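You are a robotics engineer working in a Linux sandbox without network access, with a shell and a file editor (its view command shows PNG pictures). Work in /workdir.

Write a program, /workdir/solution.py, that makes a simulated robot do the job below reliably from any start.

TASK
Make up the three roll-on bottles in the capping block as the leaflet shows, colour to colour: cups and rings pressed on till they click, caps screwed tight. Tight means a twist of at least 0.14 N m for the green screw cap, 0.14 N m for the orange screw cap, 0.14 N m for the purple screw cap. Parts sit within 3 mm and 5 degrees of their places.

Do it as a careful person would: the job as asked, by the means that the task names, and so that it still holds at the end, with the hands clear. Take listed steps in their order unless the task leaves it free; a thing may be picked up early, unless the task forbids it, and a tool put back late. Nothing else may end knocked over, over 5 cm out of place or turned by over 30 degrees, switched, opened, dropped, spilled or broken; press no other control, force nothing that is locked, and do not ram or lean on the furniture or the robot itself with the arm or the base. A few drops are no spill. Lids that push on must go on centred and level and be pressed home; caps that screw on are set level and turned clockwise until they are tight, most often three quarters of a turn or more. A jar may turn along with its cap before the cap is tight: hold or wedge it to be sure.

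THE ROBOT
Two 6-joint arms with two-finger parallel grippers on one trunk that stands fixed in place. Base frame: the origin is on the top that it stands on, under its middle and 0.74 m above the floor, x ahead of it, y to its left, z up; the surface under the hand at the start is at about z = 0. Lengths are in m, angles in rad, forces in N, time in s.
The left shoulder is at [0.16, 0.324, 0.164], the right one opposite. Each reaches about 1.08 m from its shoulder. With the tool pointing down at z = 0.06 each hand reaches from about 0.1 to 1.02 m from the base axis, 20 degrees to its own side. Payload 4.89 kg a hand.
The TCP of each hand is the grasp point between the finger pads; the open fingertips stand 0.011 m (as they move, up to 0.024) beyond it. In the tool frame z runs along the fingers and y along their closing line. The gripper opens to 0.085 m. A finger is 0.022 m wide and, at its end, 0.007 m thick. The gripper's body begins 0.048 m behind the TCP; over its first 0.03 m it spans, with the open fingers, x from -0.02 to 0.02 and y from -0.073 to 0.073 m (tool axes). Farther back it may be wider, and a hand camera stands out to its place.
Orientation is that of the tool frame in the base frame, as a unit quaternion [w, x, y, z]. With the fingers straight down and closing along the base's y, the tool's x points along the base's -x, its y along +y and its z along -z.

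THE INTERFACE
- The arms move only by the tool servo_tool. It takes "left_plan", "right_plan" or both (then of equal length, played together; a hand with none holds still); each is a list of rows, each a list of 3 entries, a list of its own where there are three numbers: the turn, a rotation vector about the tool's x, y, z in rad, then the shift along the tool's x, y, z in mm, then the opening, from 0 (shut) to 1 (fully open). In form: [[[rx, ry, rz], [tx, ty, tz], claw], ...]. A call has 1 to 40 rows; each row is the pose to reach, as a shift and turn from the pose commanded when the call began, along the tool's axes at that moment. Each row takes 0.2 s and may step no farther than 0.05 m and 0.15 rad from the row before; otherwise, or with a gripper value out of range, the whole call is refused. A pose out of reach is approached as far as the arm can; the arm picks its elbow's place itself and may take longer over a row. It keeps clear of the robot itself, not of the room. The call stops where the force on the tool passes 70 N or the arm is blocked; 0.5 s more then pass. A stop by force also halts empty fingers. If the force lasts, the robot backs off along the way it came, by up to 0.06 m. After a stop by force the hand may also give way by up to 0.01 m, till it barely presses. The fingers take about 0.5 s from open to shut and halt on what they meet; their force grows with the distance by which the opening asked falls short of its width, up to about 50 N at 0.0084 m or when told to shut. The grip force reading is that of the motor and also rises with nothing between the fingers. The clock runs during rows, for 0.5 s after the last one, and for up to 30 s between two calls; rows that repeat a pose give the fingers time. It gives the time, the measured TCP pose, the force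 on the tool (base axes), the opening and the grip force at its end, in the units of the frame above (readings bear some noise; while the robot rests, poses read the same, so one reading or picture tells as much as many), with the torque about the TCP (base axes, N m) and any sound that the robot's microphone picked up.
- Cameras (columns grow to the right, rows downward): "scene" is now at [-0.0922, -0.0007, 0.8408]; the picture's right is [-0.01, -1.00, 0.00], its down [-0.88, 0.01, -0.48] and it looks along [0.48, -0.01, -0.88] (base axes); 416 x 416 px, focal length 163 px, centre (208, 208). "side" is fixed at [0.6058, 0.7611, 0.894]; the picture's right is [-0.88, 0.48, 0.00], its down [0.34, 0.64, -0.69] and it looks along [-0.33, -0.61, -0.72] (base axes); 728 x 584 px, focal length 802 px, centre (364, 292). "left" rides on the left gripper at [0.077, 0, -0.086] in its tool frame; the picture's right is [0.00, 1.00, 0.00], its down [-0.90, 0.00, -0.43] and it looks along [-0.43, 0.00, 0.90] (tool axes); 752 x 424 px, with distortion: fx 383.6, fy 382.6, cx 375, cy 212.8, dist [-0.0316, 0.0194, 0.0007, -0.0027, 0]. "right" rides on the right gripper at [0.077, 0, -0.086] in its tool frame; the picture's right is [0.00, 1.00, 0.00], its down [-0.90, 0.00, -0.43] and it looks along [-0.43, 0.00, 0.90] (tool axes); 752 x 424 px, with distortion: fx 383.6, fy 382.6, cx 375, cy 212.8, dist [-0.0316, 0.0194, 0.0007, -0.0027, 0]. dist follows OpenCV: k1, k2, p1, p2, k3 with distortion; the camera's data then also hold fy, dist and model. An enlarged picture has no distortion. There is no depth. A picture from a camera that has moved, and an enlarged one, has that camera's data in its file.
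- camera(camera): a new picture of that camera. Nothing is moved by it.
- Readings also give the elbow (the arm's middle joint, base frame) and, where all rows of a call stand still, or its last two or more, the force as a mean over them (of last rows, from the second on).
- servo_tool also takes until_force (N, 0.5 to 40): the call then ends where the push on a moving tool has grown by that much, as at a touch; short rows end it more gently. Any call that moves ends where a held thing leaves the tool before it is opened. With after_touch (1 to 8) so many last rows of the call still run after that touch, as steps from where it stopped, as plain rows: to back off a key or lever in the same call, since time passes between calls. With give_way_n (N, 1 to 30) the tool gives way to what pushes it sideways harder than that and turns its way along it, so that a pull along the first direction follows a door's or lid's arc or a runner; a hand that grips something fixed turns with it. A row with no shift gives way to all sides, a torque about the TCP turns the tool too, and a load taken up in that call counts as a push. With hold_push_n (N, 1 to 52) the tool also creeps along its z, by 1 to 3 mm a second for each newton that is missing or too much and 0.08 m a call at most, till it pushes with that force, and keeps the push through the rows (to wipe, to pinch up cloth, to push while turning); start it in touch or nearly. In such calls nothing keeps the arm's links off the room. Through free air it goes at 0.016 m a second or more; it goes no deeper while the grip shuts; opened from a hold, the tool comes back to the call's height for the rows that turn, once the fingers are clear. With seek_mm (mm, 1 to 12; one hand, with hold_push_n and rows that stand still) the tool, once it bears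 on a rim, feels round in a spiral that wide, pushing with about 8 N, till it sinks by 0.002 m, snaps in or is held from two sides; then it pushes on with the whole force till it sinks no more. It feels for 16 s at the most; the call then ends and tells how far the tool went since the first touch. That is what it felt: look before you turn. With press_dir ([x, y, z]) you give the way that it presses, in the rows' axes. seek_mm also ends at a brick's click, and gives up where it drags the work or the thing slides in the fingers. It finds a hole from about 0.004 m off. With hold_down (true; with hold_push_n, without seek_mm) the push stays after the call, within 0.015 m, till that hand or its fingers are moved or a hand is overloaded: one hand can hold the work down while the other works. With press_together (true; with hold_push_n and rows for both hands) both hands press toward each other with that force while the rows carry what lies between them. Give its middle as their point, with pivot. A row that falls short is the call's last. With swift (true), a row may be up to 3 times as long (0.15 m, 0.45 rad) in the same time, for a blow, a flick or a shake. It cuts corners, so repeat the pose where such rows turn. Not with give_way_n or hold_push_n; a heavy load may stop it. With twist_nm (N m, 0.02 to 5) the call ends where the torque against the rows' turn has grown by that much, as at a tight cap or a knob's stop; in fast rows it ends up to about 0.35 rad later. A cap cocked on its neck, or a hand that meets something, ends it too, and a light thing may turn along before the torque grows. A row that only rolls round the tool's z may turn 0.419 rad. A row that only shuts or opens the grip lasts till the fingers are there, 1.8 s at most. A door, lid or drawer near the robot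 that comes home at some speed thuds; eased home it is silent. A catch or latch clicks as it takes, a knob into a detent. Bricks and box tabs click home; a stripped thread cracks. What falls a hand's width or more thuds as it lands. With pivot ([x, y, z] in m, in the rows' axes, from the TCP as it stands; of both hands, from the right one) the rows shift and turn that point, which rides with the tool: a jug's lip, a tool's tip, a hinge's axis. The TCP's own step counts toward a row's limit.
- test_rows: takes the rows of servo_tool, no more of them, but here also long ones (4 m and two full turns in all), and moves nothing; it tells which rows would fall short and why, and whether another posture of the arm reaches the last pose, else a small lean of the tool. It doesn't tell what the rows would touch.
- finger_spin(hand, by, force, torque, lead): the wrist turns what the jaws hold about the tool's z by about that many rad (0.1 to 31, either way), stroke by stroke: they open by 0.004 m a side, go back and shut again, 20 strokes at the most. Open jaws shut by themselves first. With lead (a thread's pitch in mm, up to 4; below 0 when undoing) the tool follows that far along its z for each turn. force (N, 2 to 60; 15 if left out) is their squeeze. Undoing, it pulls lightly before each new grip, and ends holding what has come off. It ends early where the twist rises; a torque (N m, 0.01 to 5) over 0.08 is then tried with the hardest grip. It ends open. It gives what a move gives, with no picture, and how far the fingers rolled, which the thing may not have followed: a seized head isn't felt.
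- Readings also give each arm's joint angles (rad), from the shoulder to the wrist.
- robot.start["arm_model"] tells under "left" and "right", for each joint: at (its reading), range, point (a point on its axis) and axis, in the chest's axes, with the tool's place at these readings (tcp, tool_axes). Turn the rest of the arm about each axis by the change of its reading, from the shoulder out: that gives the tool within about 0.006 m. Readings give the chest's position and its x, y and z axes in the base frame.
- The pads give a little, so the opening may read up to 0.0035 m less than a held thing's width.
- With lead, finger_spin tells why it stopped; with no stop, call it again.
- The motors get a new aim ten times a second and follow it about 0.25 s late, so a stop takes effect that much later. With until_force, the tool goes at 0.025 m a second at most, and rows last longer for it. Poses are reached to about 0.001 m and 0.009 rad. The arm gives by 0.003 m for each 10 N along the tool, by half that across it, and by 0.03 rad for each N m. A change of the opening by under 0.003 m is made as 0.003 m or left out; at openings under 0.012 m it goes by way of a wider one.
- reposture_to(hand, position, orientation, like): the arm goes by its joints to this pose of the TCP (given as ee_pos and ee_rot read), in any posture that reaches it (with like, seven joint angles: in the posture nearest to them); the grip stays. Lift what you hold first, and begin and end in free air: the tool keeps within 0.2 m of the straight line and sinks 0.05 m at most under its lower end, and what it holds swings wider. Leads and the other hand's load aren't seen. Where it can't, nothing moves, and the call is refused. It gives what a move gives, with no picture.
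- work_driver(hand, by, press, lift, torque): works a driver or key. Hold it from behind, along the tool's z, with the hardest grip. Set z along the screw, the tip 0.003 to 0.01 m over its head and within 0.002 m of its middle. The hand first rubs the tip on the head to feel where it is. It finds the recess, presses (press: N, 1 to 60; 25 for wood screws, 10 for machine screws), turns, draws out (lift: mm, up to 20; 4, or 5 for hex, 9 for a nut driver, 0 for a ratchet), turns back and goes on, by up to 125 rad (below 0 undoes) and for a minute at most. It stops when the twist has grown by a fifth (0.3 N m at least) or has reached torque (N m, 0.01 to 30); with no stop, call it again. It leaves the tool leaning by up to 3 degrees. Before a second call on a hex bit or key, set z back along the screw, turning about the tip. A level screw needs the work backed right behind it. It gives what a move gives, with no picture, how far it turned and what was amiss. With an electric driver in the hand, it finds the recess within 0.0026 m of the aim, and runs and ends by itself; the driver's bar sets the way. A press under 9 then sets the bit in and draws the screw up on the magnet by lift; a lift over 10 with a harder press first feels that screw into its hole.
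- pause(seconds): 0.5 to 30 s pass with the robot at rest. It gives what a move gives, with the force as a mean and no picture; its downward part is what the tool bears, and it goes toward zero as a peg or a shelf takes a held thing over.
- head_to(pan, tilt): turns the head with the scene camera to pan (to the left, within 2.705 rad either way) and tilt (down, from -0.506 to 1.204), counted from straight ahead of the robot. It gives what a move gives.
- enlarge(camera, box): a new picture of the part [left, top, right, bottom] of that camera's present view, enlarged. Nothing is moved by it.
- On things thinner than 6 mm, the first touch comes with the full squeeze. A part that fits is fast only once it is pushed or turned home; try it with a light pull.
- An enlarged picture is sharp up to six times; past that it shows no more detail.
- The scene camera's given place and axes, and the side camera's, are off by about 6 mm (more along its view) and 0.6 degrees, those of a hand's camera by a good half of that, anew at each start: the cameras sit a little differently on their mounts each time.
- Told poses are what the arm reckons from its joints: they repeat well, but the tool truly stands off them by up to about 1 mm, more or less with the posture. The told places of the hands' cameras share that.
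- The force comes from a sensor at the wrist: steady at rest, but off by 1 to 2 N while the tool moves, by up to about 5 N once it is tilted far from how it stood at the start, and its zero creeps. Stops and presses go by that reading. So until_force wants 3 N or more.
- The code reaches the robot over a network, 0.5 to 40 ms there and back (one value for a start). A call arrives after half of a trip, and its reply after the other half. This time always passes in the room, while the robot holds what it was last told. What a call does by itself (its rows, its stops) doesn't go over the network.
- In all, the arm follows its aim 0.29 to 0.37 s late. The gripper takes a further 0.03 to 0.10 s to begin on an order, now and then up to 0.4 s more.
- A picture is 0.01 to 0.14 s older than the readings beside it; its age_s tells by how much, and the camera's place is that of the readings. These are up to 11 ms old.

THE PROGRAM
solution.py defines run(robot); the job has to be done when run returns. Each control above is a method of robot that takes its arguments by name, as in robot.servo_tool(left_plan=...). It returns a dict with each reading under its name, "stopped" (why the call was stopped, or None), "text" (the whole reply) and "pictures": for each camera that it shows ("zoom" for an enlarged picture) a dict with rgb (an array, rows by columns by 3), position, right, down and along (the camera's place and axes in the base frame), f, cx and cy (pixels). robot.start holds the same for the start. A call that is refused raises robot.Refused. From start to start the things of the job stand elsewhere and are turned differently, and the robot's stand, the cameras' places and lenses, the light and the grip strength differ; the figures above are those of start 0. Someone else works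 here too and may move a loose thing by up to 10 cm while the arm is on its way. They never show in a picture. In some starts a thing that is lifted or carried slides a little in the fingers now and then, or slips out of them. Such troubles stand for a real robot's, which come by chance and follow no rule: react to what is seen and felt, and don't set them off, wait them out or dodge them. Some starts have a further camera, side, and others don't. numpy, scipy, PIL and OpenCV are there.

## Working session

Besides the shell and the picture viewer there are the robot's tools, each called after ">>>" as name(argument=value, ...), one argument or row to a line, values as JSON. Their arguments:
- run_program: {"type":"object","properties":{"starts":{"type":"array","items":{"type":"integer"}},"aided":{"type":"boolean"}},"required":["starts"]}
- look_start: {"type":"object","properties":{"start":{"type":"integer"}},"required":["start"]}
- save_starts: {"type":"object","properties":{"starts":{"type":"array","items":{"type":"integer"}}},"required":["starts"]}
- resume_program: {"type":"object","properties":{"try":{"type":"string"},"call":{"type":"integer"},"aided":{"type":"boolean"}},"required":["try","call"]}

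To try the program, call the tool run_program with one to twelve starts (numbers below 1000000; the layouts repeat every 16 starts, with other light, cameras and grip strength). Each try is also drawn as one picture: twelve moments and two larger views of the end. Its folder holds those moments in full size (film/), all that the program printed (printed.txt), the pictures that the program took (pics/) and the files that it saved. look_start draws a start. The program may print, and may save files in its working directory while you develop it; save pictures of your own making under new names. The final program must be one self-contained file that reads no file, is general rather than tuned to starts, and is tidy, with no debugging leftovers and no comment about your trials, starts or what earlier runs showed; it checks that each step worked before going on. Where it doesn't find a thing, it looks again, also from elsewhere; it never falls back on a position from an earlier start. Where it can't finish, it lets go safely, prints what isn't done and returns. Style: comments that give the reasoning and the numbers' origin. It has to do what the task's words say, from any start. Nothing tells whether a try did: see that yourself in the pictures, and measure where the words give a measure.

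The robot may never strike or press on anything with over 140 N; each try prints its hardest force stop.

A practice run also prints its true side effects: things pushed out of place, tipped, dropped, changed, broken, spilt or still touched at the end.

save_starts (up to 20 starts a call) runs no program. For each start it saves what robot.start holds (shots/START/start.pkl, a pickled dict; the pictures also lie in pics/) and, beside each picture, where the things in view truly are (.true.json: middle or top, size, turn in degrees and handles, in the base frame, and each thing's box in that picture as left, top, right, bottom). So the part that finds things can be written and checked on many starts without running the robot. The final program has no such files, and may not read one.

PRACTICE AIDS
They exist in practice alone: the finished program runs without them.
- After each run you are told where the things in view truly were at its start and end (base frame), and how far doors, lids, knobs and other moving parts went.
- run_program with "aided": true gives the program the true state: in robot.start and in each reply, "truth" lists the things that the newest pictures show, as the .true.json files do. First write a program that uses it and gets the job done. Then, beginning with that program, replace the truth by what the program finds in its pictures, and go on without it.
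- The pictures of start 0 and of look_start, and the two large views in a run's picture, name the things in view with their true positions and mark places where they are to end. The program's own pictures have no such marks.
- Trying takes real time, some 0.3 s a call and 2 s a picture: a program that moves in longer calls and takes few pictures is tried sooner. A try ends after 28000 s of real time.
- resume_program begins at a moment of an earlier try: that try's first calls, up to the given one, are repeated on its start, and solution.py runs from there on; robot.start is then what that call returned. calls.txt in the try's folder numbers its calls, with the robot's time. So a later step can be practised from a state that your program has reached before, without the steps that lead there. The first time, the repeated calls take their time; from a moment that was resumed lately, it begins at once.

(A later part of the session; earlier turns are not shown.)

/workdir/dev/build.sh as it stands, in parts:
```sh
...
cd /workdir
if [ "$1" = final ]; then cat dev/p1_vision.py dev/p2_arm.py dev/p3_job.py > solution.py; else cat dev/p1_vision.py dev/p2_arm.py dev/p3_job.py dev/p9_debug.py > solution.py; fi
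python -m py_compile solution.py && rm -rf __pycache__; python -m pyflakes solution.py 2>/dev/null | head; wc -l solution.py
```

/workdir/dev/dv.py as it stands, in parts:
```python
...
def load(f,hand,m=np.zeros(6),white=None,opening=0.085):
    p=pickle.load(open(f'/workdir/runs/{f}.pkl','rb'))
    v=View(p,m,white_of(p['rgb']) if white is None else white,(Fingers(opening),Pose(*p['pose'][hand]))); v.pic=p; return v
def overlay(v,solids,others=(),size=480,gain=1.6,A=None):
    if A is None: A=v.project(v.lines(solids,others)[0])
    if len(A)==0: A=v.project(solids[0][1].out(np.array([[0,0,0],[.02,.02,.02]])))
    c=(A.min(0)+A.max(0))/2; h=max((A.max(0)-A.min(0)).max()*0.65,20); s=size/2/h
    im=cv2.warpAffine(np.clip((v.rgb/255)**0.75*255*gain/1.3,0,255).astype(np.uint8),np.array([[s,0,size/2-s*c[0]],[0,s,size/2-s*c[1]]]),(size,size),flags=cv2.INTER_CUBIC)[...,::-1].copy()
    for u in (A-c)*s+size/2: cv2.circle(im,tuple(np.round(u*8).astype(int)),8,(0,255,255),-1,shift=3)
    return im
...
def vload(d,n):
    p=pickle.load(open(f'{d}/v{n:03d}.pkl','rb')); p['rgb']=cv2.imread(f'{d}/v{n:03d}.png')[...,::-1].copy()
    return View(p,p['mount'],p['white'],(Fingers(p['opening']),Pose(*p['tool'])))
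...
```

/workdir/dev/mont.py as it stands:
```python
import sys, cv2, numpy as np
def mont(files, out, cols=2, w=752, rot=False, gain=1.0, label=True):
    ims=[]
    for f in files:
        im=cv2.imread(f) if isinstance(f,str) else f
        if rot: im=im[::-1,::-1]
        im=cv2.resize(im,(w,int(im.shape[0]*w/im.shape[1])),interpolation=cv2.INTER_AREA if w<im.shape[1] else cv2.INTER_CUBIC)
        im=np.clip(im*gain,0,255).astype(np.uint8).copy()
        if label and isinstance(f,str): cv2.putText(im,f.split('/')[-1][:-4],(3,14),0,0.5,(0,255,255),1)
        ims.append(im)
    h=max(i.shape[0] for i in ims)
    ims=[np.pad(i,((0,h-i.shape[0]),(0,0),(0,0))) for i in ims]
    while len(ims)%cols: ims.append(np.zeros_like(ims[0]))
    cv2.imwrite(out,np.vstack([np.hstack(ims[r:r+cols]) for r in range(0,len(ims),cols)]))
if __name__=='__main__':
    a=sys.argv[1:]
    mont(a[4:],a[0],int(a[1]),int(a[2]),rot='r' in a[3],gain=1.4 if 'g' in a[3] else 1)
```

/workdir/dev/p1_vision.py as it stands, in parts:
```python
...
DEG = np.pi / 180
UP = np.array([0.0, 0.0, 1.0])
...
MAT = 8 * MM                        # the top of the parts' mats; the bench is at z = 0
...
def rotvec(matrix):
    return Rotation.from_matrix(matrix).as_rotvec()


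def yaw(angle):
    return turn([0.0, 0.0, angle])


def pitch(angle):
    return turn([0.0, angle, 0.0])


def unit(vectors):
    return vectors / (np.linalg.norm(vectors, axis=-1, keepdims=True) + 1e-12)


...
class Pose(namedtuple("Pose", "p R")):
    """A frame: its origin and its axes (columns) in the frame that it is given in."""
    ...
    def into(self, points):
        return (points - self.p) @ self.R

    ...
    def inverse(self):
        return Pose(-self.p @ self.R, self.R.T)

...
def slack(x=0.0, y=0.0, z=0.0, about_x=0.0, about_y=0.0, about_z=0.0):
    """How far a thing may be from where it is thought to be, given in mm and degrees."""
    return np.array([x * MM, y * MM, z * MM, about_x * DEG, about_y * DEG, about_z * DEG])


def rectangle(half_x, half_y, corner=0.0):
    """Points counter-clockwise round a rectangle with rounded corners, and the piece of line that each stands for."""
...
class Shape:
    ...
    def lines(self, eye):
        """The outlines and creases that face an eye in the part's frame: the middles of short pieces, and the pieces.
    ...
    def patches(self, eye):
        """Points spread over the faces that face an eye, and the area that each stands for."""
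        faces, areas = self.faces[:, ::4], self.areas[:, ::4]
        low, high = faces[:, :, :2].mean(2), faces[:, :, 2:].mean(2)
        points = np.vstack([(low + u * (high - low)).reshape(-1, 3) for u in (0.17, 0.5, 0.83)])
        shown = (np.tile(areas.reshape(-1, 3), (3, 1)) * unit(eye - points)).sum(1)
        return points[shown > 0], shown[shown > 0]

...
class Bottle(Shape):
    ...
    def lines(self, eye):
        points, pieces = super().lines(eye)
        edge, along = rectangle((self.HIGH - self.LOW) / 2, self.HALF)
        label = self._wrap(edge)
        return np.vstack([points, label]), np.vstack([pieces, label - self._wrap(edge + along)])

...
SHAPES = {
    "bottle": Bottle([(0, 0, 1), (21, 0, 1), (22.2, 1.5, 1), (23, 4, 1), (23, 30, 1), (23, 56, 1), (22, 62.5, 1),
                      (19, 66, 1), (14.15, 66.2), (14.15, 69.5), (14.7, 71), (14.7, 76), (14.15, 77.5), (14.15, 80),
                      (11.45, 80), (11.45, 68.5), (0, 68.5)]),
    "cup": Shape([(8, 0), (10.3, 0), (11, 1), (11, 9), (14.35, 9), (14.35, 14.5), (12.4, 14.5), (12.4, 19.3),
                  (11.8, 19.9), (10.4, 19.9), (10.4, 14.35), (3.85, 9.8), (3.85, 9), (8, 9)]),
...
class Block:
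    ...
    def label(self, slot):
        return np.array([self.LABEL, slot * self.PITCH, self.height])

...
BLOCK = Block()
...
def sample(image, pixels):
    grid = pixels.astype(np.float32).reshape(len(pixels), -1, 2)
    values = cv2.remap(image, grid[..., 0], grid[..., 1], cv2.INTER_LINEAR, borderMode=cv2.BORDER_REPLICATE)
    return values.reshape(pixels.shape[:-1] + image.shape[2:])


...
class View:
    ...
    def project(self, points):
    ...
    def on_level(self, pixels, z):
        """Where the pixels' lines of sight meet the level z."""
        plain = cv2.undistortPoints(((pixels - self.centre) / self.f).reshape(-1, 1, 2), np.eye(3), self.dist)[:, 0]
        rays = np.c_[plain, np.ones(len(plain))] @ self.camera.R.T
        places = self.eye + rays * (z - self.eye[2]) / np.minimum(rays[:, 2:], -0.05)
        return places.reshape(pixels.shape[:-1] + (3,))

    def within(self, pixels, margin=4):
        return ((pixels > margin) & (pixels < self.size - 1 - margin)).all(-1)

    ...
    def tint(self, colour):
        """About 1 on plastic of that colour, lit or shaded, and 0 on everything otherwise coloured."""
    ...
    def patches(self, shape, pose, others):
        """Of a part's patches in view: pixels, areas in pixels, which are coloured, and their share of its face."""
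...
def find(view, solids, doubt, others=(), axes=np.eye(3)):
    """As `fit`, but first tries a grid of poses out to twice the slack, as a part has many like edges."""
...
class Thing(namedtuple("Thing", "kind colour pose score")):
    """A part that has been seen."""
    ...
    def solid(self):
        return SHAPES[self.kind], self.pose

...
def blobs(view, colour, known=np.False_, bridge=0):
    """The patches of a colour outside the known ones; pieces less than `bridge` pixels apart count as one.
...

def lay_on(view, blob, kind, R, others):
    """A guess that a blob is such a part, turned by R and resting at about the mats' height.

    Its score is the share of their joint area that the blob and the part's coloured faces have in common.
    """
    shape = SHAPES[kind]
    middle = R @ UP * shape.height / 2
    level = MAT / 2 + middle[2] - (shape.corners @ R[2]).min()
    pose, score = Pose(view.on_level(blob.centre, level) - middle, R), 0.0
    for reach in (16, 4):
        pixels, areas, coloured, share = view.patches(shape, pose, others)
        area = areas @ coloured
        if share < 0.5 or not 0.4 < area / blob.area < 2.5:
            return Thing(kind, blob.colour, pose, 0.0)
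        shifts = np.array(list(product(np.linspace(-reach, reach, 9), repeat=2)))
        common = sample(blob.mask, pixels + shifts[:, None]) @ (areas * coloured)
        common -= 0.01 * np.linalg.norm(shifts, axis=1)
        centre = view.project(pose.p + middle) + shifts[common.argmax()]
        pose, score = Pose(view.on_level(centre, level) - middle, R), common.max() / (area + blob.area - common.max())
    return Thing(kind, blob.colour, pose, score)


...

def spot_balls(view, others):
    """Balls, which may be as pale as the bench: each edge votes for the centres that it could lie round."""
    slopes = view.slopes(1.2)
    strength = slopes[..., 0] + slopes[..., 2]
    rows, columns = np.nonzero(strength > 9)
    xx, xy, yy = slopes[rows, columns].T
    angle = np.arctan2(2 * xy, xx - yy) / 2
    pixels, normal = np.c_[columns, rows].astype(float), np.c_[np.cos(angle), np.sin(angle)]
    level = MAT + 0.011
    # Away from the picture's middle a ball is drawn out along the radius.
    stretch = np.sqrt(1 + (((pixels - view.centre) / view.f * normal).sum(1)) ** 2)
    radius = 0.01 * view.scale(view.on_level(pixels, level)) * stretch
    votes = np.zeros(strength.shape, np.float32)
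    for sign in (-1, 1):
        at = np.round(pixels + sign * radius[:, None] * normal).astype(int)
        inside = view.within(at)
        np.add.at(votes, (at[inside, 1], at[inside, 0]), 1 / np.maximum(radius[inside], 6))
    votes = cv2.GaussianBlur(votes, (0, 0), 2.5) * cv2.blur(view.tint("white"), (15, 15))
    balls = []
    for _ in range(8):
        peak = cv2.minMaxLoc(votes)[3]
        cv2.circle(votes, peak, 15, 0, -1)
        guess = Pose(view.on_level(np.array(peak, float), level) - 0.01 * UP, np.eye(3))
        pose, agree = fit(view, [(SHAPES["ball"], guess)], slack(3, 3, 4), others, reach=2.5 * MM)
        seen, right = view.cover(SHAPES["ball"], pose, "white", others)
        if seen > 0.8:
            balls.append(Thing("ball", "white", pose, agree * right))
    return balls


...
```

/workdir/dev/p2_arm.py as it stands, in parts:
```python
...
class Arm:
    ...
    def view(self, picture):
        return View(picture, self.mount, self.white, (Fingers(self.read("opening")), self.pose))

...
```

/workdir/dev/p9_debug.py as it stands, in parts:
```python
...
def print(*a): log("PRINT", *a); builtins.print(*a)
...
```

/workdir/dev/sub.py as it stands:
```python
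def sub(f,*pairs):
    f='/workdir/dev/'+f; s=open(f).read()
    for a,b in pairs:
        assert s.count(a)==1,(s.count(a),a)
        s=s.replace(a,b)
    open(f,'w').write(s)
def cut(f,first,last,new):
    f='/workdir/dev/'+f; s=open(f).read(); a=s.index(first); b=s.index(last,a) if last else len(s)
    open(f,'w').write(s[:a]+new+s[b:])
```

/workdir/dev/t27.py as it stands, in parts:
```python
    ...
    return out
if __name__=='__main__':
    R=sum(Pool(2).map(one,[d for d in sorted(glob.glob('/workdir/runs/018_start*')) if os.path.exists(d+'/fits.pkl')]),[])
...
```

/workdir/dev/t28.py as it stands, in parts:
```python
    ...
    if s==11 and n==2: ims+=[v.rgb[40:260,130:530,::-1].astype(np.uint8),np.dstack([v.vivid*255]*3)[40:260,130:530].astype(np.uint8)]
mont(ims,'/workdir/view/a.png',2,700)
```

```bash
cd /workdir && grep -h -B1 'TROUBLE the' runs/019*/log.txt | grep -v -e TROUBLE -e '^--' | sed 's/^ *//; s/  */ /g' | cut -c1-250; cd dev; cat > drops.py <<'E'
from dv import *
def drops(r=19):
    out=[]
    for d in sorted(glob.glob(f'/workdir/runs/{r:03d}_*')):
        f=open(d+'/drops.pkl','rb')
        while True:
            try: x=pickle.load(f)
            except EOFError: break
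            x['dir']=d; out.append(x)
    return out
if __name__=='__main__':
    ims=[]
    for i,x in enumerate(drops()):
        if len(x['views'])==3 and x['kind']!='ball' and x['truth']['tilt']>3:
            v=vload(x['dir'],x['views'][2]); im=overlay(v,None,size=250,A=v.project(np.array(x['truth']['centre'])+np.array([[-1,-1,0],[1,1,0]])*(0.042 if x['kind']=='bottle' else 0.025)))
            cv2.putText(im,f"{i} {x['colour'][0]} {x['kind']} t{x['truth']['tilt']} z{x['truth']['centre'][2]*1000:.0f}",(3,14),0,0.5,(0,255,255),1); ims.append(im)
    mont(ims,'/workdir/view/a.png',7,250)
E
python drops.py
```

```text
#281 l t=501/587 n=12 [261.9 144.7 47.5] h=-0 l=-0 j7=0.53 F=[0.4, -0.2, 0.2] Tz=0.03 op=36.3 g=0.1 {'until_force': 6} {'stopped': "stopped in row 10 (left hand): the force on the tool changed by as much as was asked; the commanded pose now lies on t
#122 l t=250/358 n=25 [333.7 -1.2 161. ] h=-82 l=53 j7=-0.33 F=[-0.8, 1.6, -3.0] Tz=-0.02 op=28.4 g=16.0 {'left hand out of reach, approached as far as the arm can': 'row 21 (row 21: the arm would meet the other arm; short by 0.015 m and 0.087 rad)'}
#125 l t=253/362 n=22 [334. -1. 161.9] h=-82 l=53 j7=-0.33 F=[-1.1, 1.2, -2.5] Tz=-0.05 op=70.0 g=0.1 {'left hand out of reach, approached as far as the arm can': 'row 1 (row 1: the arm would meet the other arm; short by 0.032 m and 0.0 rad)'}
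#225 r t=416/500 n=19 [ 385.8 -328.9 289.9] h=35 l=24 j7=-0.54 F=[0.1, -0.4, 0.0] Tz=-0.03 op=53.3 g=0.0 {'stopped': 'stopped in row 13 (right hand): the arm was blocked (forearm on something outside); the commanded pose is now the measured one', 'th
#135 l t=254/333 n=25 [337.6 -3.5 160.1] h=-79 l=53 j7=-0.30 F=[0.0, -2.4, 0.1] Tz=-0.03 op=28.4 g=17.1 {'left hand out of reach, approached as far as the arm can': 'row 20 (row 20: the arm would meet the other arm; short by 0.004 m and 0.017 rad)'}
#205 r t=383/477 n=17 [350.3 -8.9 160.3] h=86 l=41 j7=-0.50 F=[1.0, -0.9, 1.2] Tz=-0.03 op=36.0 g=17.5 {'right hand out of reach, approached as far as the arm can': 'row 13 (row 13: the arm would meet the other arm; short by 0.004 m and 0.0 rad)'}
#142 r t=276/372 n=19 [343.2 -36.1 160.8] h=79 l=63 j7=-0.25 F=[2.9, 0.1, 0.5] Tz=-0.3 op=29.2 g=17.8 {'right hand out of reach, approached as far as the arm can': 'row 15 (row 15: the arm would meet the other arm; short by 0.029 m and 0.035 rad)'}
#146 l t=291/387 n=22 [ 342.9 -103.9 159.2] h=-59 l=61 j7=-0.07 F=[-2.4, 0.2, 3.7] Tz=-0.32 op=28.3 g=19.2 {'left hand out of reach, approached as far as the arm can': 'row 19 (row 19: the arm would meet the other arm; short by 0.024 m and 0.087 rad)
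#149 l t=295/391 n=19 [ 342.7 -104.3 220.5] h=-59 l=61 j7=-0.07 F=[-2.3, -0.1, 3.2] Tz=-0.35 op=70.3 g=0.0 {'left hand out of reach, approached as far as the arm can': 'row 1 (row 1: the arm would meet the other arm; short by 0.035 m and 0.0 rad)'}
#103 l t=199/267 n=22 [345.1 -38.7 160.2] h=-78 l=43 j7=-0.35 F=[-0.2, -1.9, -0.1] Tz=-0.08 op=28.4 g=17.7 {'left hand out of reach, approached as far as the arm can': 'row 19 (row 19: the arm would meet the other arm; short by 0.012 m and 0.052 rad)
#115 l t=225/302 n=28 [345.1 -80.3 160.7] h=-66 l=44 j7=-0.20 F=[0.3, -2.4, 0.2] Tz=-0.1 op=28.4 g=18.4 {'left hand out of reach, approached as far as the arm can': 'row 23 (row 23: the arm would meet the other arm; short by 0.008 m and 0.052 rad)'}
#118 l t=229/306 n=19 [345.2 -80.5 165.7] h=-66 l=44 j7=-0.20 F=[-0.2, -2.3, 0.0] Tz=-0.15 op=70.0 g=0.0 {'left hand out of reach, approached as far as the arm can': 'row 1 (row 1: the arm would meet the other arm; short by 0.031 m and 0.0 rad)'}
#121 l t=233/310 n=19 [345.2 -79.7 248.9] h=-66 l=44 j7=-0.20 F=[0.1, -2.5, 0.4] Tz=-0.14 op=70.0 g=0.1 {'left hand out of reach, approached as far as the arm can': 'row 3 (row 3: the arm would meet the other arm; short by 0.01 m and 0.0 rad)'}
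#183 r t=345/429 n=11 [ 403.8 -241.4 70.8] h=0 l=-0 j7=0.12 F=[0.7, -0.3, 1.6] Tz=-0.01 op=50.8 g=0.2 {'until_force': 6} {'stopped': "stopped in row 6 (right hand): the force on the tool changed by as much as was asked; the commanded pose now lies on
#141 l t=282/363 n=12 [336.8 275.2 52.1] h=-0 l=0 j7=0.04 F=[-1.1, 1.1, -0.2] Tz=0.0 op=44.8 g=0.0 {'until_force': 6} {'stopped': "stopped in row 9 (left hand): the force on the tool changed by as much as was asked; the commanded pose now lies on the
#197 r t=386/471 n=18 [346. 22.3 159.3] h=69 l=50 j7=-0.22 F=[0.9, -1.8, 0.1] Tz=-0.19 op=35.2 g=18.7 {'right hand out of reach, approached as far as the arm can': 'row 15 (row 15: the arm would meet the other arm; short by 0.005 m and 0.017 rad)'}
```

View /workdir/view/a.png

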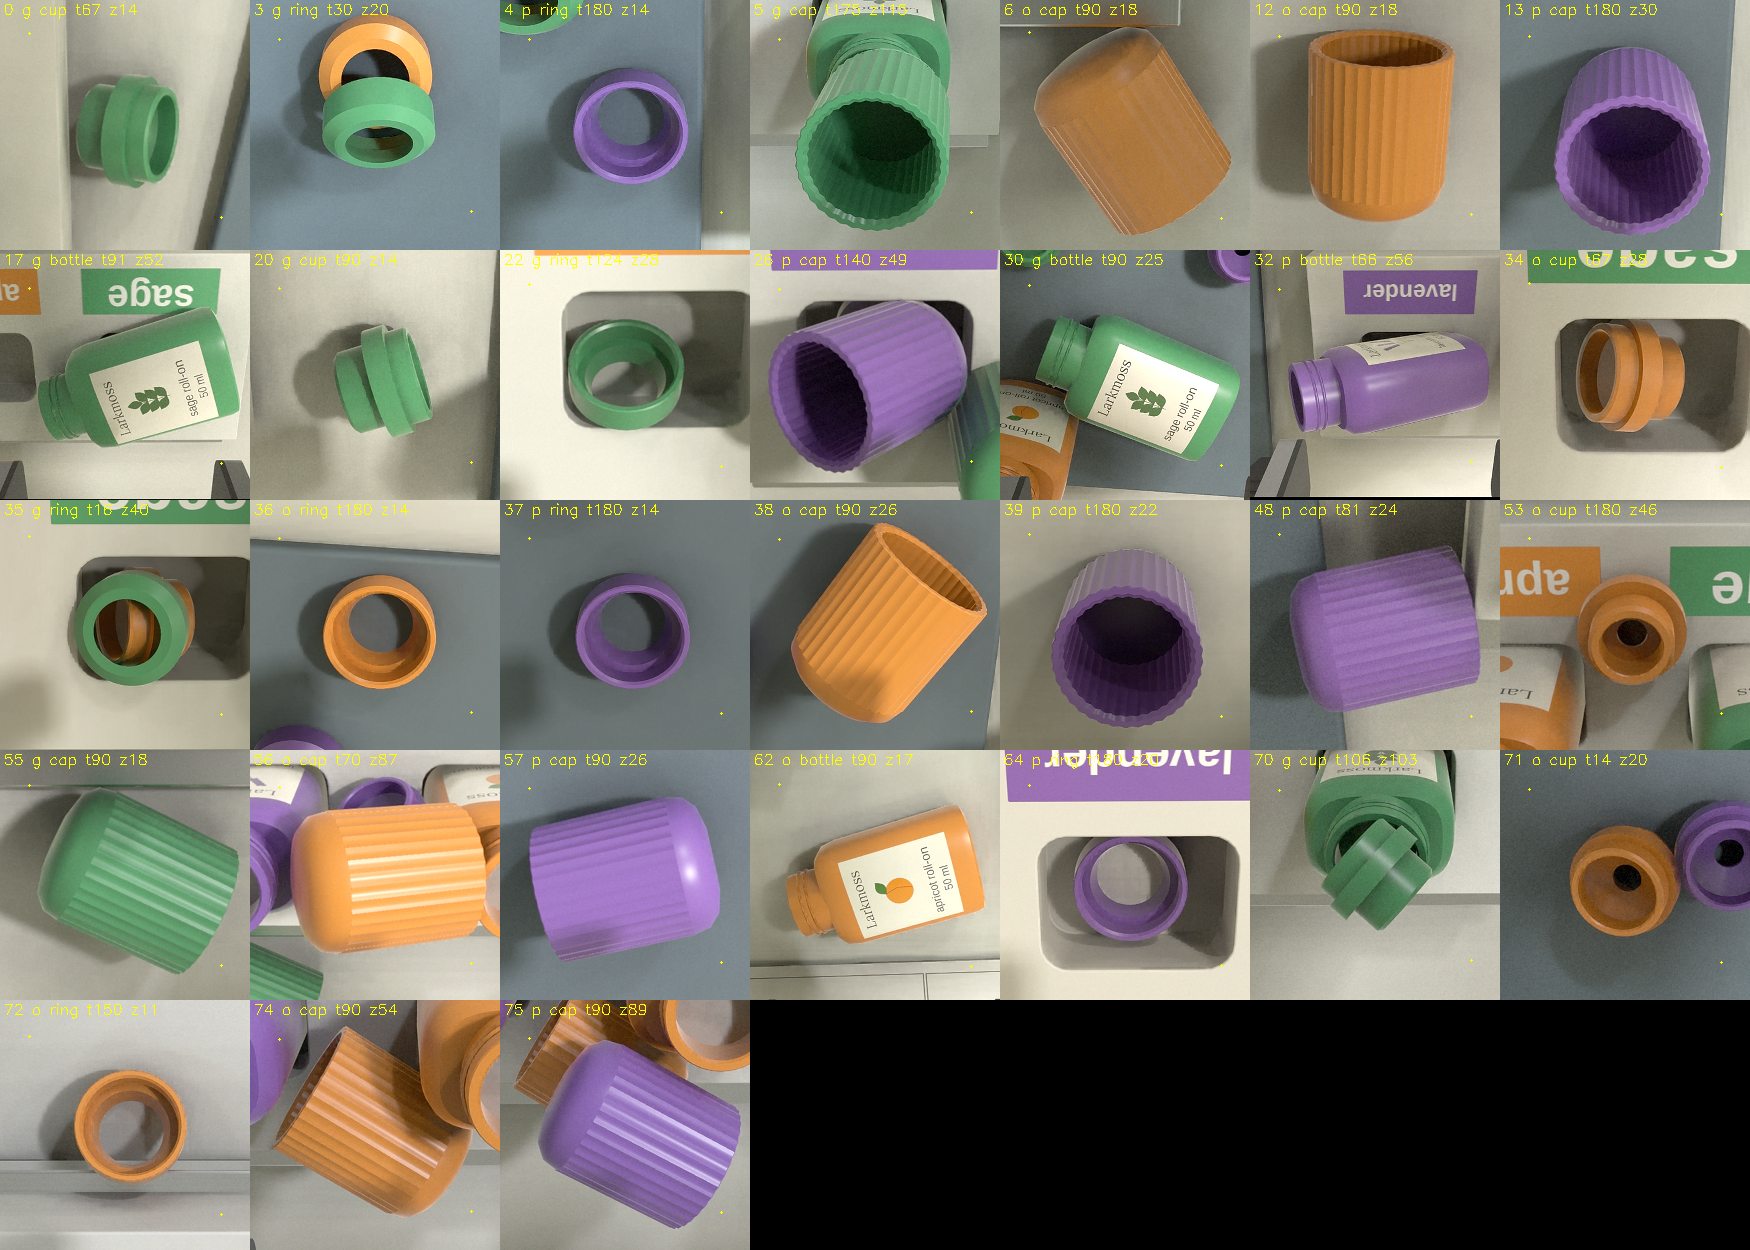

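```bash
cd /workdir/dev && python - <<'E'
from sub import *
cut('p1_vision.py','def lay_on(','def spot_balls(','''def overlap(view, blob, shape, pose, others, reach=0):
    """The share of their joint area that a blob and a part's coloured faces have in common.

    The part may be shifted in the picture by `reach` pixels; gives also that shift, and its area over the blob's.
    """
    pixels, areas, coloured, share = view.patches(shape, pose, others)
    area = areas @ coloured
    if share < 0.5 or area < 1:
        return 0.0, np.zeros(2), 1.0
    shifts = np.array(list(product(np.linspace(-reach, reach, 9), repeat=2)))
    common = sample(blob.mask, pixels + shifts[:, None]) @ (areas * coloured) - 0.01 * np.linalg.norm(shifts, axis=1)
    return common.max() / (area + blob.area - common.max()), shifts[common.argmax()], area / blob.area


def lay_on(view, blob, kind, R, others, highest):
    """A guess that a blob is such a part, turned by R.  Its size tells how high it rests, up to `highest`."""
    shape = SHAPES[kind]
    middle = R @ UP * shape.height / 2
    lowest = middle[2] - (shape.corners @ R[2]).min()
    centre = view.on_level(blob.centre, lowest + min(highest, BLOCK.height) / 2)
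    for reach in (0.4, 0.15, 0.05):
        score, shift, size = overlap(view, blob, shape, Pose(centre - middle, R), others, reach * np.sqrt(blob.area))
        level = view.eye[2] - (view.eye[2] - centre[2]) * np.sqrt(size)
        centre = view.on_level(view.project(centre) + shift, np.clip(level, lowest, lowest + highest))
        if score < 0.25:
            break
    return Thing(kind, blob.colour, Pose(centre - middle, R), score)


def attitudes(kind, tilts):
    """A part's axes at these tilts from upright (in degrees), facing all ways."""
    for tilt in tilts:
        on_end = tilt % 180 == 0
        headings = range(0, 360, 20) if kind == "bottle" or not on_end else [0]
        rolls = range(0, 360, 90) if kind == "bottle" and not on_end else [0]
        yield from (yaw(h * DEG) @ pitch(tilt * DEG) @ yaw(r * DEG) for h, r in product(headings, rolls))


def apart(first, second):
    """The angle between two parts' attitudes; a round part's turn about its own axis doesn't count."""
    if first.kind != second.kind:
        return np.pi
    between = first.pose.inverse() @ second.pose
    return np.linalg.norm(rotvec(between.R)) if first.kind == "bottle" else between.tilt()


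def identify(view, blob, kinds, tilts, others, highest=MAT):
    """The part that a blob most likely is: rough guesses by its area, then the likeliest few by their lines."""
    guesses = [lay_on(view, blob, kind, R, others, highest) for kind in kinds for R in attitudes(kind, tilts)]
    guesses.sort(key=lambda thing: -thing.score)
    likely = []
    for guess in guesses:
        if guess.score > max(0.4, 0.8 * guesses[0].score) and all(apart(guess, other) > 35 * DEG for other in likely):
            likely.append(guess)
    things = [Thing(None, blob.colour, None, 0.0)]
    for guess in likely[:LIKELY]:
        sway, on_end = 7 * (len(tilts) > 1), guess.pose.tilt() % np.pi < DEG
        doubt = slack(2, 2, 2.5, sway, sway, (guess.kind == "bottle") * (7 if on_end else 2.9))
        pose, agree = find(view, [guess.solid], doubt, others, guess.pose.R)
        things.append(guess._replace(pose=pose, score=agree * overlap(view, blob, guess.solid[0], pose, others)[0]))
    LAST[:] = things
    return max(things, key=lambda thing: thing.score)


LIKELY, LAST = 8, []


''')
E
cat > t29.py <<'E'
from drops import *
from multiprocessing import Pool
import p1_vision as PV
def known(v,x,colour):
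    B=Pose(*x['block']); outl=[Pose(*p).out(SHAPES[k].corners) for k,c,p in x['things'] if c==colour]+[B.out(BLOCK.label(x['slots'][colour])+rectangle(0.011,0.032)[0])]
    m=np.zeros(v.rgb.shape[:2],np.uint8)
    for P in outl:
        if v.within(v.project(P)).any(): cv2.fillConvexPoly(m,cv2.convexHull(np.round(v.project(P)).astype(np.int32)),1)
    return cv2.dilate(m,np.ones((7,7),np.uint8))>0
W=int(sys.argv[1])
def one(a):
    i,x=a; v=vload(x['dir'],x['views'][W]); B=Pose(*x['block']); O=[(SHAPES[k],Pose(*p)) for k,c,p in x['things']]+[(BLOCK,B)]
    c=np.array(x['truth']['centre']); bl=blobs(v,x['colour'],known(v,x,x['colour'])); t0=time.time()
    if not bl: return i,'no blob',None
    b=min(bl,key=lambda b:np.linalg.norm(b.centre-v.project(c))-np.sqrt(b.area)*0.3)
    over=(np.abs(B.into(c)[:2])<BLOCK.HALF+0.02).all()
    t=identify(v,b,[x['kind']],range(0,181,30),O,0.11 if over else 0.012)
    if not t.kind: return i,f"{x['colour'][0]} {x['kind']} t{x['truth']['tilt']} z{c[2]*1000:.0f} none",None
    e=np.linalg.norm(t.middle-c)*1000; dt=t.pose.tilt()/DEG-x['truth']['tilt']
    rival=max([u.score for u in PV.LAST[1:] if apart(u,t)>25*DEG]+[0]); rank=[u is t for u in PV.LAST].index(True)
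    im=overlay(v,[t.solid],O,size=250); cv2.putText(im,f"{i} {t.score:.2f}",(3,14),0,0.5,(0,255,255),1)
    return i,f"{x['colour'][0]} {x['kind'][:3]} t{x['truth']['tilt']} z{c[2]*1000:.0f}: e{e:.0f} dt{dt:.0f} s{t.score:.2f} r{rival:.2f} #{rank} {time.time()-t0:.0f}s"+(' BAD' if e>(4 if W else 12) or abs(dt)>12 else ''),im
if __name__=='__main__':
    D=[(i,x) for i,x in enumerate(drops()) if len(x['views'])==3 and x['kind']!='ball' and (len(sys.argv)<3 or str(i) in sys.argv[2:])]
    R=Pool(2).map(one,D,1)
    print(' | '.join(f'{i} {s}' for i,s,_ in R))
    ims=[im for i,s,im in R if im is not None and ('BAD' in s or len(sys.argv)>2)]
    if ims: mont(ims,'/workdir/view/a.png',min(6,len(ims)),250)
E
time python t29.py 2
```

```text
0 g cup t67 z14: e25 dt37 s0.15 r0.14 #5 19s BAD | 1 o cup t0 z96 none | 2 p cup t0 z18: e1 dt0 s0.49 r0.33 #1 17s | 3 g rin t30 z20: e1 dt-0 s0.52 r0.29 #1 12s | 4 p rin t180 z14: e2 dt-1 s0.54 r0.29 #1 9s | 5 g cap t175 z115: e25 dt-28 s0.26 r0.20 #3 14s BAD | 6 o cap t90 z18: e2 dt-2 s0.55 r0.34 #1 12s | 12 o cap t90 z18: e4 dt7 s0.42 r0.30 #2 12s BAD | 13 p cap t180 z30: e7 dt-178 s0.58 r0.22 #4 11s BAD | 17 g bot t91 z52: e14 dt-7 s0.18 r0.13 #2 22s BAD | 18 o bot t0 z76: e20 dt159 s0.18 r0.18 #7 40s BAD | 19 p bot t0 z48: e1 dt0 s0.49 r0.20 #8 36s | 20 g cup t90 z14: e2 dt0 s0.44 r0.22 #1 16s | 21 o cup t0 z18: e1 dt0 s0.57 r0.31 #2 15s | 22 g rin t124 z28: e25 dt10 s0.12 r0.11 #6 8s BAD | 23 o rin t0 z14: e1 dt0 s0.63 r0.25 #1 10s | 24 p rin t0 z20: e45 dt110 s0.13 r0.13 #2 4s BAD | 25 g cap t0 z58: e3 dt5 s0.41 r0.17 #8 11s | 26 p cap t140 z49: e29 dt-17 s0.29 r0.28 #2 10s BAD | 30 g bot t90 z25: e1 dt-2 s0.45 r0.17 #1 18s | 31 o bot t0 z76: e2 dt1 s0.40 r0.23 #7 38s | 32 p bot t66 z56: e3 dt32 s0.30 r0.23 #3 31s BAD | 33 g cup t0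 z46: e4 dt157 s0.23 r0.22 #5 18s BAD | 34 o cup t67 z28: e24 dt32 s0.19 r0.18 #7 17s BAD | 35 g rin t16 z40: e10 dt40 s0.14 r0.12 #3 6s BAD | 36 o rin t180 z14: e2 dt-1 s0.57 r0.35 #1 9s | 37 p rin t180 z14: e3 dt-1 s0.55 r0.30 #1 7s | 38 o cap t90 z26: e1 dt-1 s0.48 r0.42 #3 10s | 39 p cap t180 z22: e15 dt-42 s0.37 r0.21 #8 12s BAD | 44 p cup t0 z96 none | 45 o rin t0 z100: e66 dt118 s0.14 r0.00 #2 3s BAD | 46 p rin t0 z14: e1 dt0 s0.60 r0.25 #1 5s | 48 p cap t81 z24: e1 dt0 s0.65 r0.43 #8 11s | 52 g cup t0 z96 none | 53 o cup t180 z46: e1 dt-2 s0.47 r0.20 #3 22s | 54 o rin t0 z6: e1 dt2 s0.45 r0.18 #5 12s | 55 g cap t90 z18: e1 dt1 s0.66 r0.44 #1 10s | 56 o cap t70 z87: e2 dt1 s0.60 r0.29 #1 9s | 57 p cap t90 z26: e4 dt-8 s0.45 r0.37 #5 7s | 61 g bot t0 z54: e1 dt0 s0.50 r0.38 #1 33s | 62 o bot t90 z17: e1 dt-1 s0.48 r0.11 #2 10s | 63 g cup t0 z18: e1 dt0 s0.54 r0.27 #2 13s | 64 p rin t180 z20: e25 dt-117 s0.12 r0.08 #1 3s BAD | 65 g cap t0 z30: e1 dt78 s0.23 r0.15 #7 8s BAD | 70 g cup t106 z103 none | 71 o cup t14 z20: e2 dt0 s0.51 r0.30 #2 13s | 72 o rin t150 z11: e1 dt11 s0.36 r0.34 #6 10s | 73 p rin t0 z6: e1 dt0 s0.51 r0.26 #3 10s | 74 o cap t90 z54: e18 dt-0 s0.38 r0.37 #3 11s BAD | 75 p cap t90 z89: e0 dt1 s0.51 r0.26 #1 11s
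real	5m37.702s
user	10m50.801s
sys	0m3.281s
```

View /workdir/view/a.png

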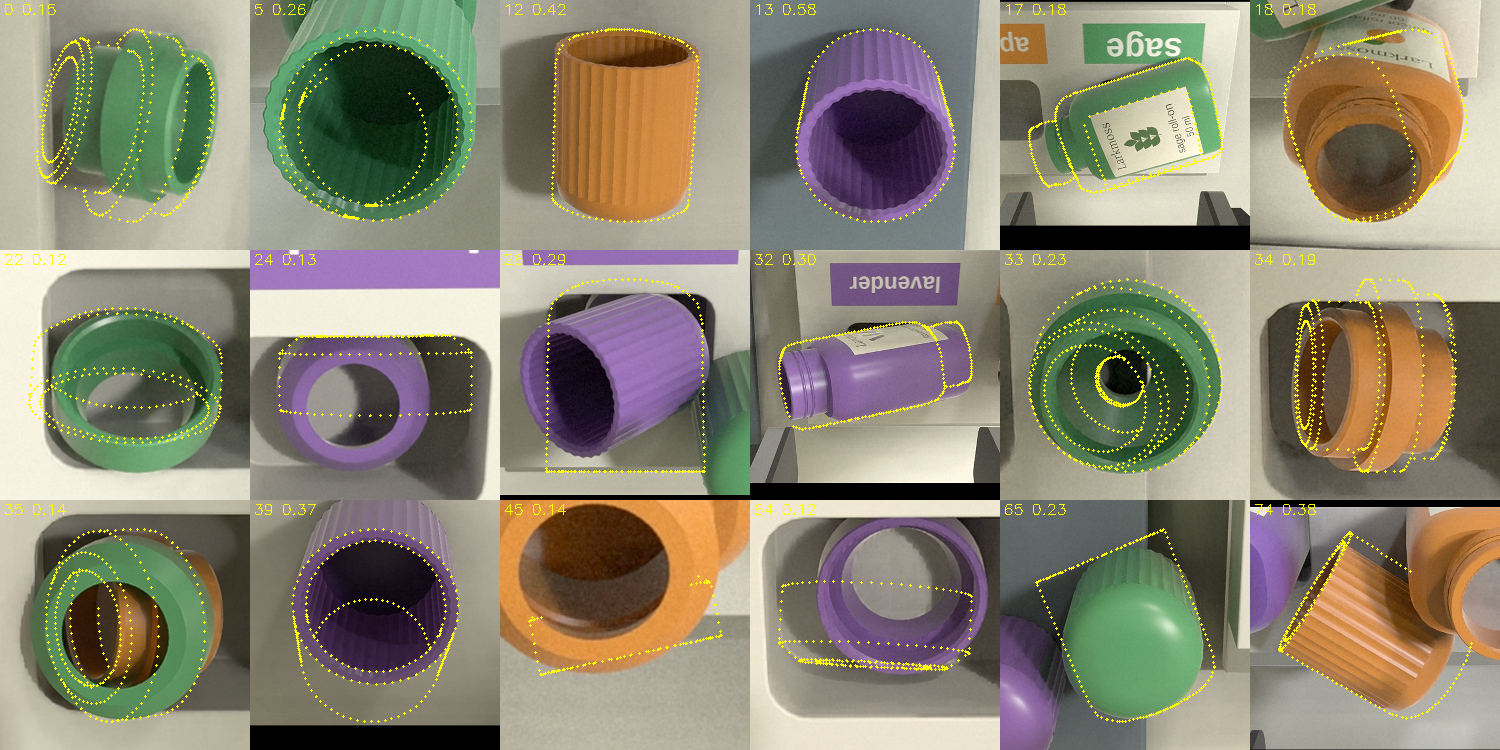

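```bash
cd /workdir/dev && cat > t30.py <<'E'
import sys; A=sys.argv[1:]; sys.argv=['',2]
from t29 import *
D=drops(); ims=[]
for i in map(int,A):
    x=D[i]; v=vload(x['dir'],x['views'][2]); c=np.array(x['truth']['centre']); bl=blobs(v,x['colour'],known(v,x,x['colour']))
    b=min(bl,key=lambda b:np.linalg.norm(b.centre-v.project(c))-np.sqrt(b.area)*0.3)
    v.rgb=np.dstack([v.tint(x['colour'])*150,v.tint(x['colour'])*150,b.mask*150])
    im=overlay(v,None,size=200,A=v.project(c+np.array([[-1,-1,0],[1,1,0]])*(0.042 if x['kind']=='bottle' else 0.025))); cv2.putText(im,str(i),(3,14),0,0.5,(0,255,255),1); ims.append(im)
mont(ims,'/workdir/view/b.png',6,200)
E
python t30.py 0 5 12 13 17 18 32 33 39 65 74 26
```

```text
(no output)
```

View /workdir/view/b.png

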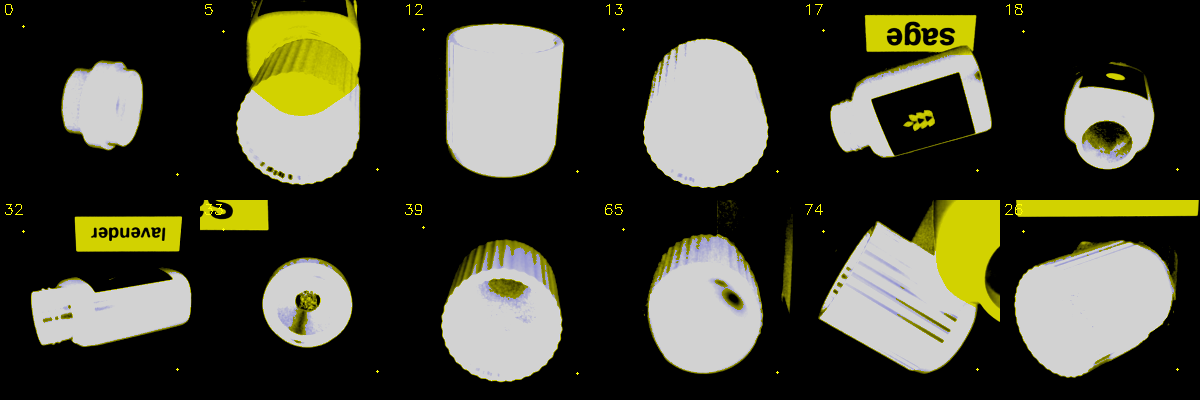

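```bash
cd /workdir/dev && python - <<'E'
from sub import *
sub('p1_vision.py',("shown = (np.tile(areas.reshape(-1, 3), (3, 1)) * unit(eye - points)).sum(1)","shown = 4 / 3 * (np.tile(areas.reshape(-1, 3), (3, 1)) * unit(eye - points)).sum(1)"))
E
sed -i "s/and x\['kind'\]!='ball' and/and x['kind']!='ball' and i not in (1,44,52,70,45,5,22,24,34,35,64,26) and/" t29.py; time python t29.py 2
```

```text
0 g cup t67 z14: e1 dt-0 s0.46 r0.26 #5 14s | 2 p cup t0 z18: e1 dt26 s0.49 r0.41 #1 13s BAD | 3 g rin t30 z20: e2 dt-1 s0.73 r0.38 #3 7s | 4 p rin t180 z14: e3 dt-1 s0.72 r0.37 #1 4s | 6 o cap t90 z18: e2 dt-1 s0.81 r0.57 #2 9s | 12 o cap t90 z18: e5 dt-0 s0.65 r0.52 #2 7s BAD | 13 p cap t180 z30: e7 dt-178 s0.77 r0.66 #1 8s BAD | 17 g bot t91 z52: e1 dt-1 s0.61 r0.16 #1 16s | 18 o bot t0 z76: e1 dt0 s0.64 r0.27 #1 36s | 19 p bot t0 z48: e1 dt0 s0.61 r0.25 #4 23s | 20 g cup t90 z14: e2 dt0 s0.56 r0.28 #1 12s | 21 o cup t0 z18: e1 dt0 s0.77 r0.42 #1 13s | 23 o rin t0 z14: e1 dt0 s0.83 r0.33 #1 3s | 25 g cap t0 z58: e6 dt3 s0.56 r0.36 #6 9s BAD | 30 g bot t90 z25: e1 dt-1 s0.56 r0.21 #1 16s | 31 o bot t0 z76: e1 dt0 s0.69 r0.31 #1 29s | 32 p bot t66 z56: e23 dt38 s0.52 r0.51 #4 22s BAD | 33 g cup t0 z46: e5 dt153 s0.35 r0.25 #8 11s BAD | 36 o rin t180 z14: e2 dt-1 s0.77 r0.47 #1 3s | 37 p rin t180 z14: e3 dt-1 s0.73 r0.42 #1 3s | 38 o cap t90 z26: e1 dt0 s0.79 r0.67 #7 6s | 39 p cap t180 z22: e7 dt-25 s0.39 r0.27 #7 7s BAD | 46 p rin t0 z14: e1 dt0 s0.79 r0.34 #1 5s | 48 p cap t81 z24: e1 dt0 s0.87 r0.61 #8 7s | 53 o cup t180 z46: e8 dt-48 s0.25 r0.24 #4 14s BAD | 54 o rin t0 z6: e1 dt0 s0.69 r0.33 #5 8s | 55 g cap t90 z18: e1 dt1 s0.87 r0.70 #1 7s | 56 o cap t70 z87: e24 dt-0 s0.53 r0.37 #2 9s BAD | 57 p cap t90 z26: e2 dt0 s0.82 r0.63 #4 8s | 61 g bot t0 z54: e16 dt8 s0.34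 r0.30 #1 45s BAD | 62 o bot t90 z17: e1 dt-1 s0.63 r0.14 #1 17s | 63 g cup t0 z18: e1 dt27 s0.50 r0.31 #1 17s BAD | 65 g cap t0 z30: e0 dt0 s0.71 r0.38 #6 12s | 71 o cup t14 z20: e2 dt0 s0.66 r0.39 #5 18s | 72 o rin t150 z11: e3 dt-0 s0.72 r0.41 #1 6s | 73 p rin t0 z6: e1 dt0 s0.66 r0.36 #1 4s | 74 o cap t90 z54: e1 dt0 s0.75 r0.67 #1 12s | 75 p cap t90 z89: e0 dt0 s0.81 r0.52 #1 12s
real	4m2.417s
user	7m53.968s
sys	0m2.130s
```

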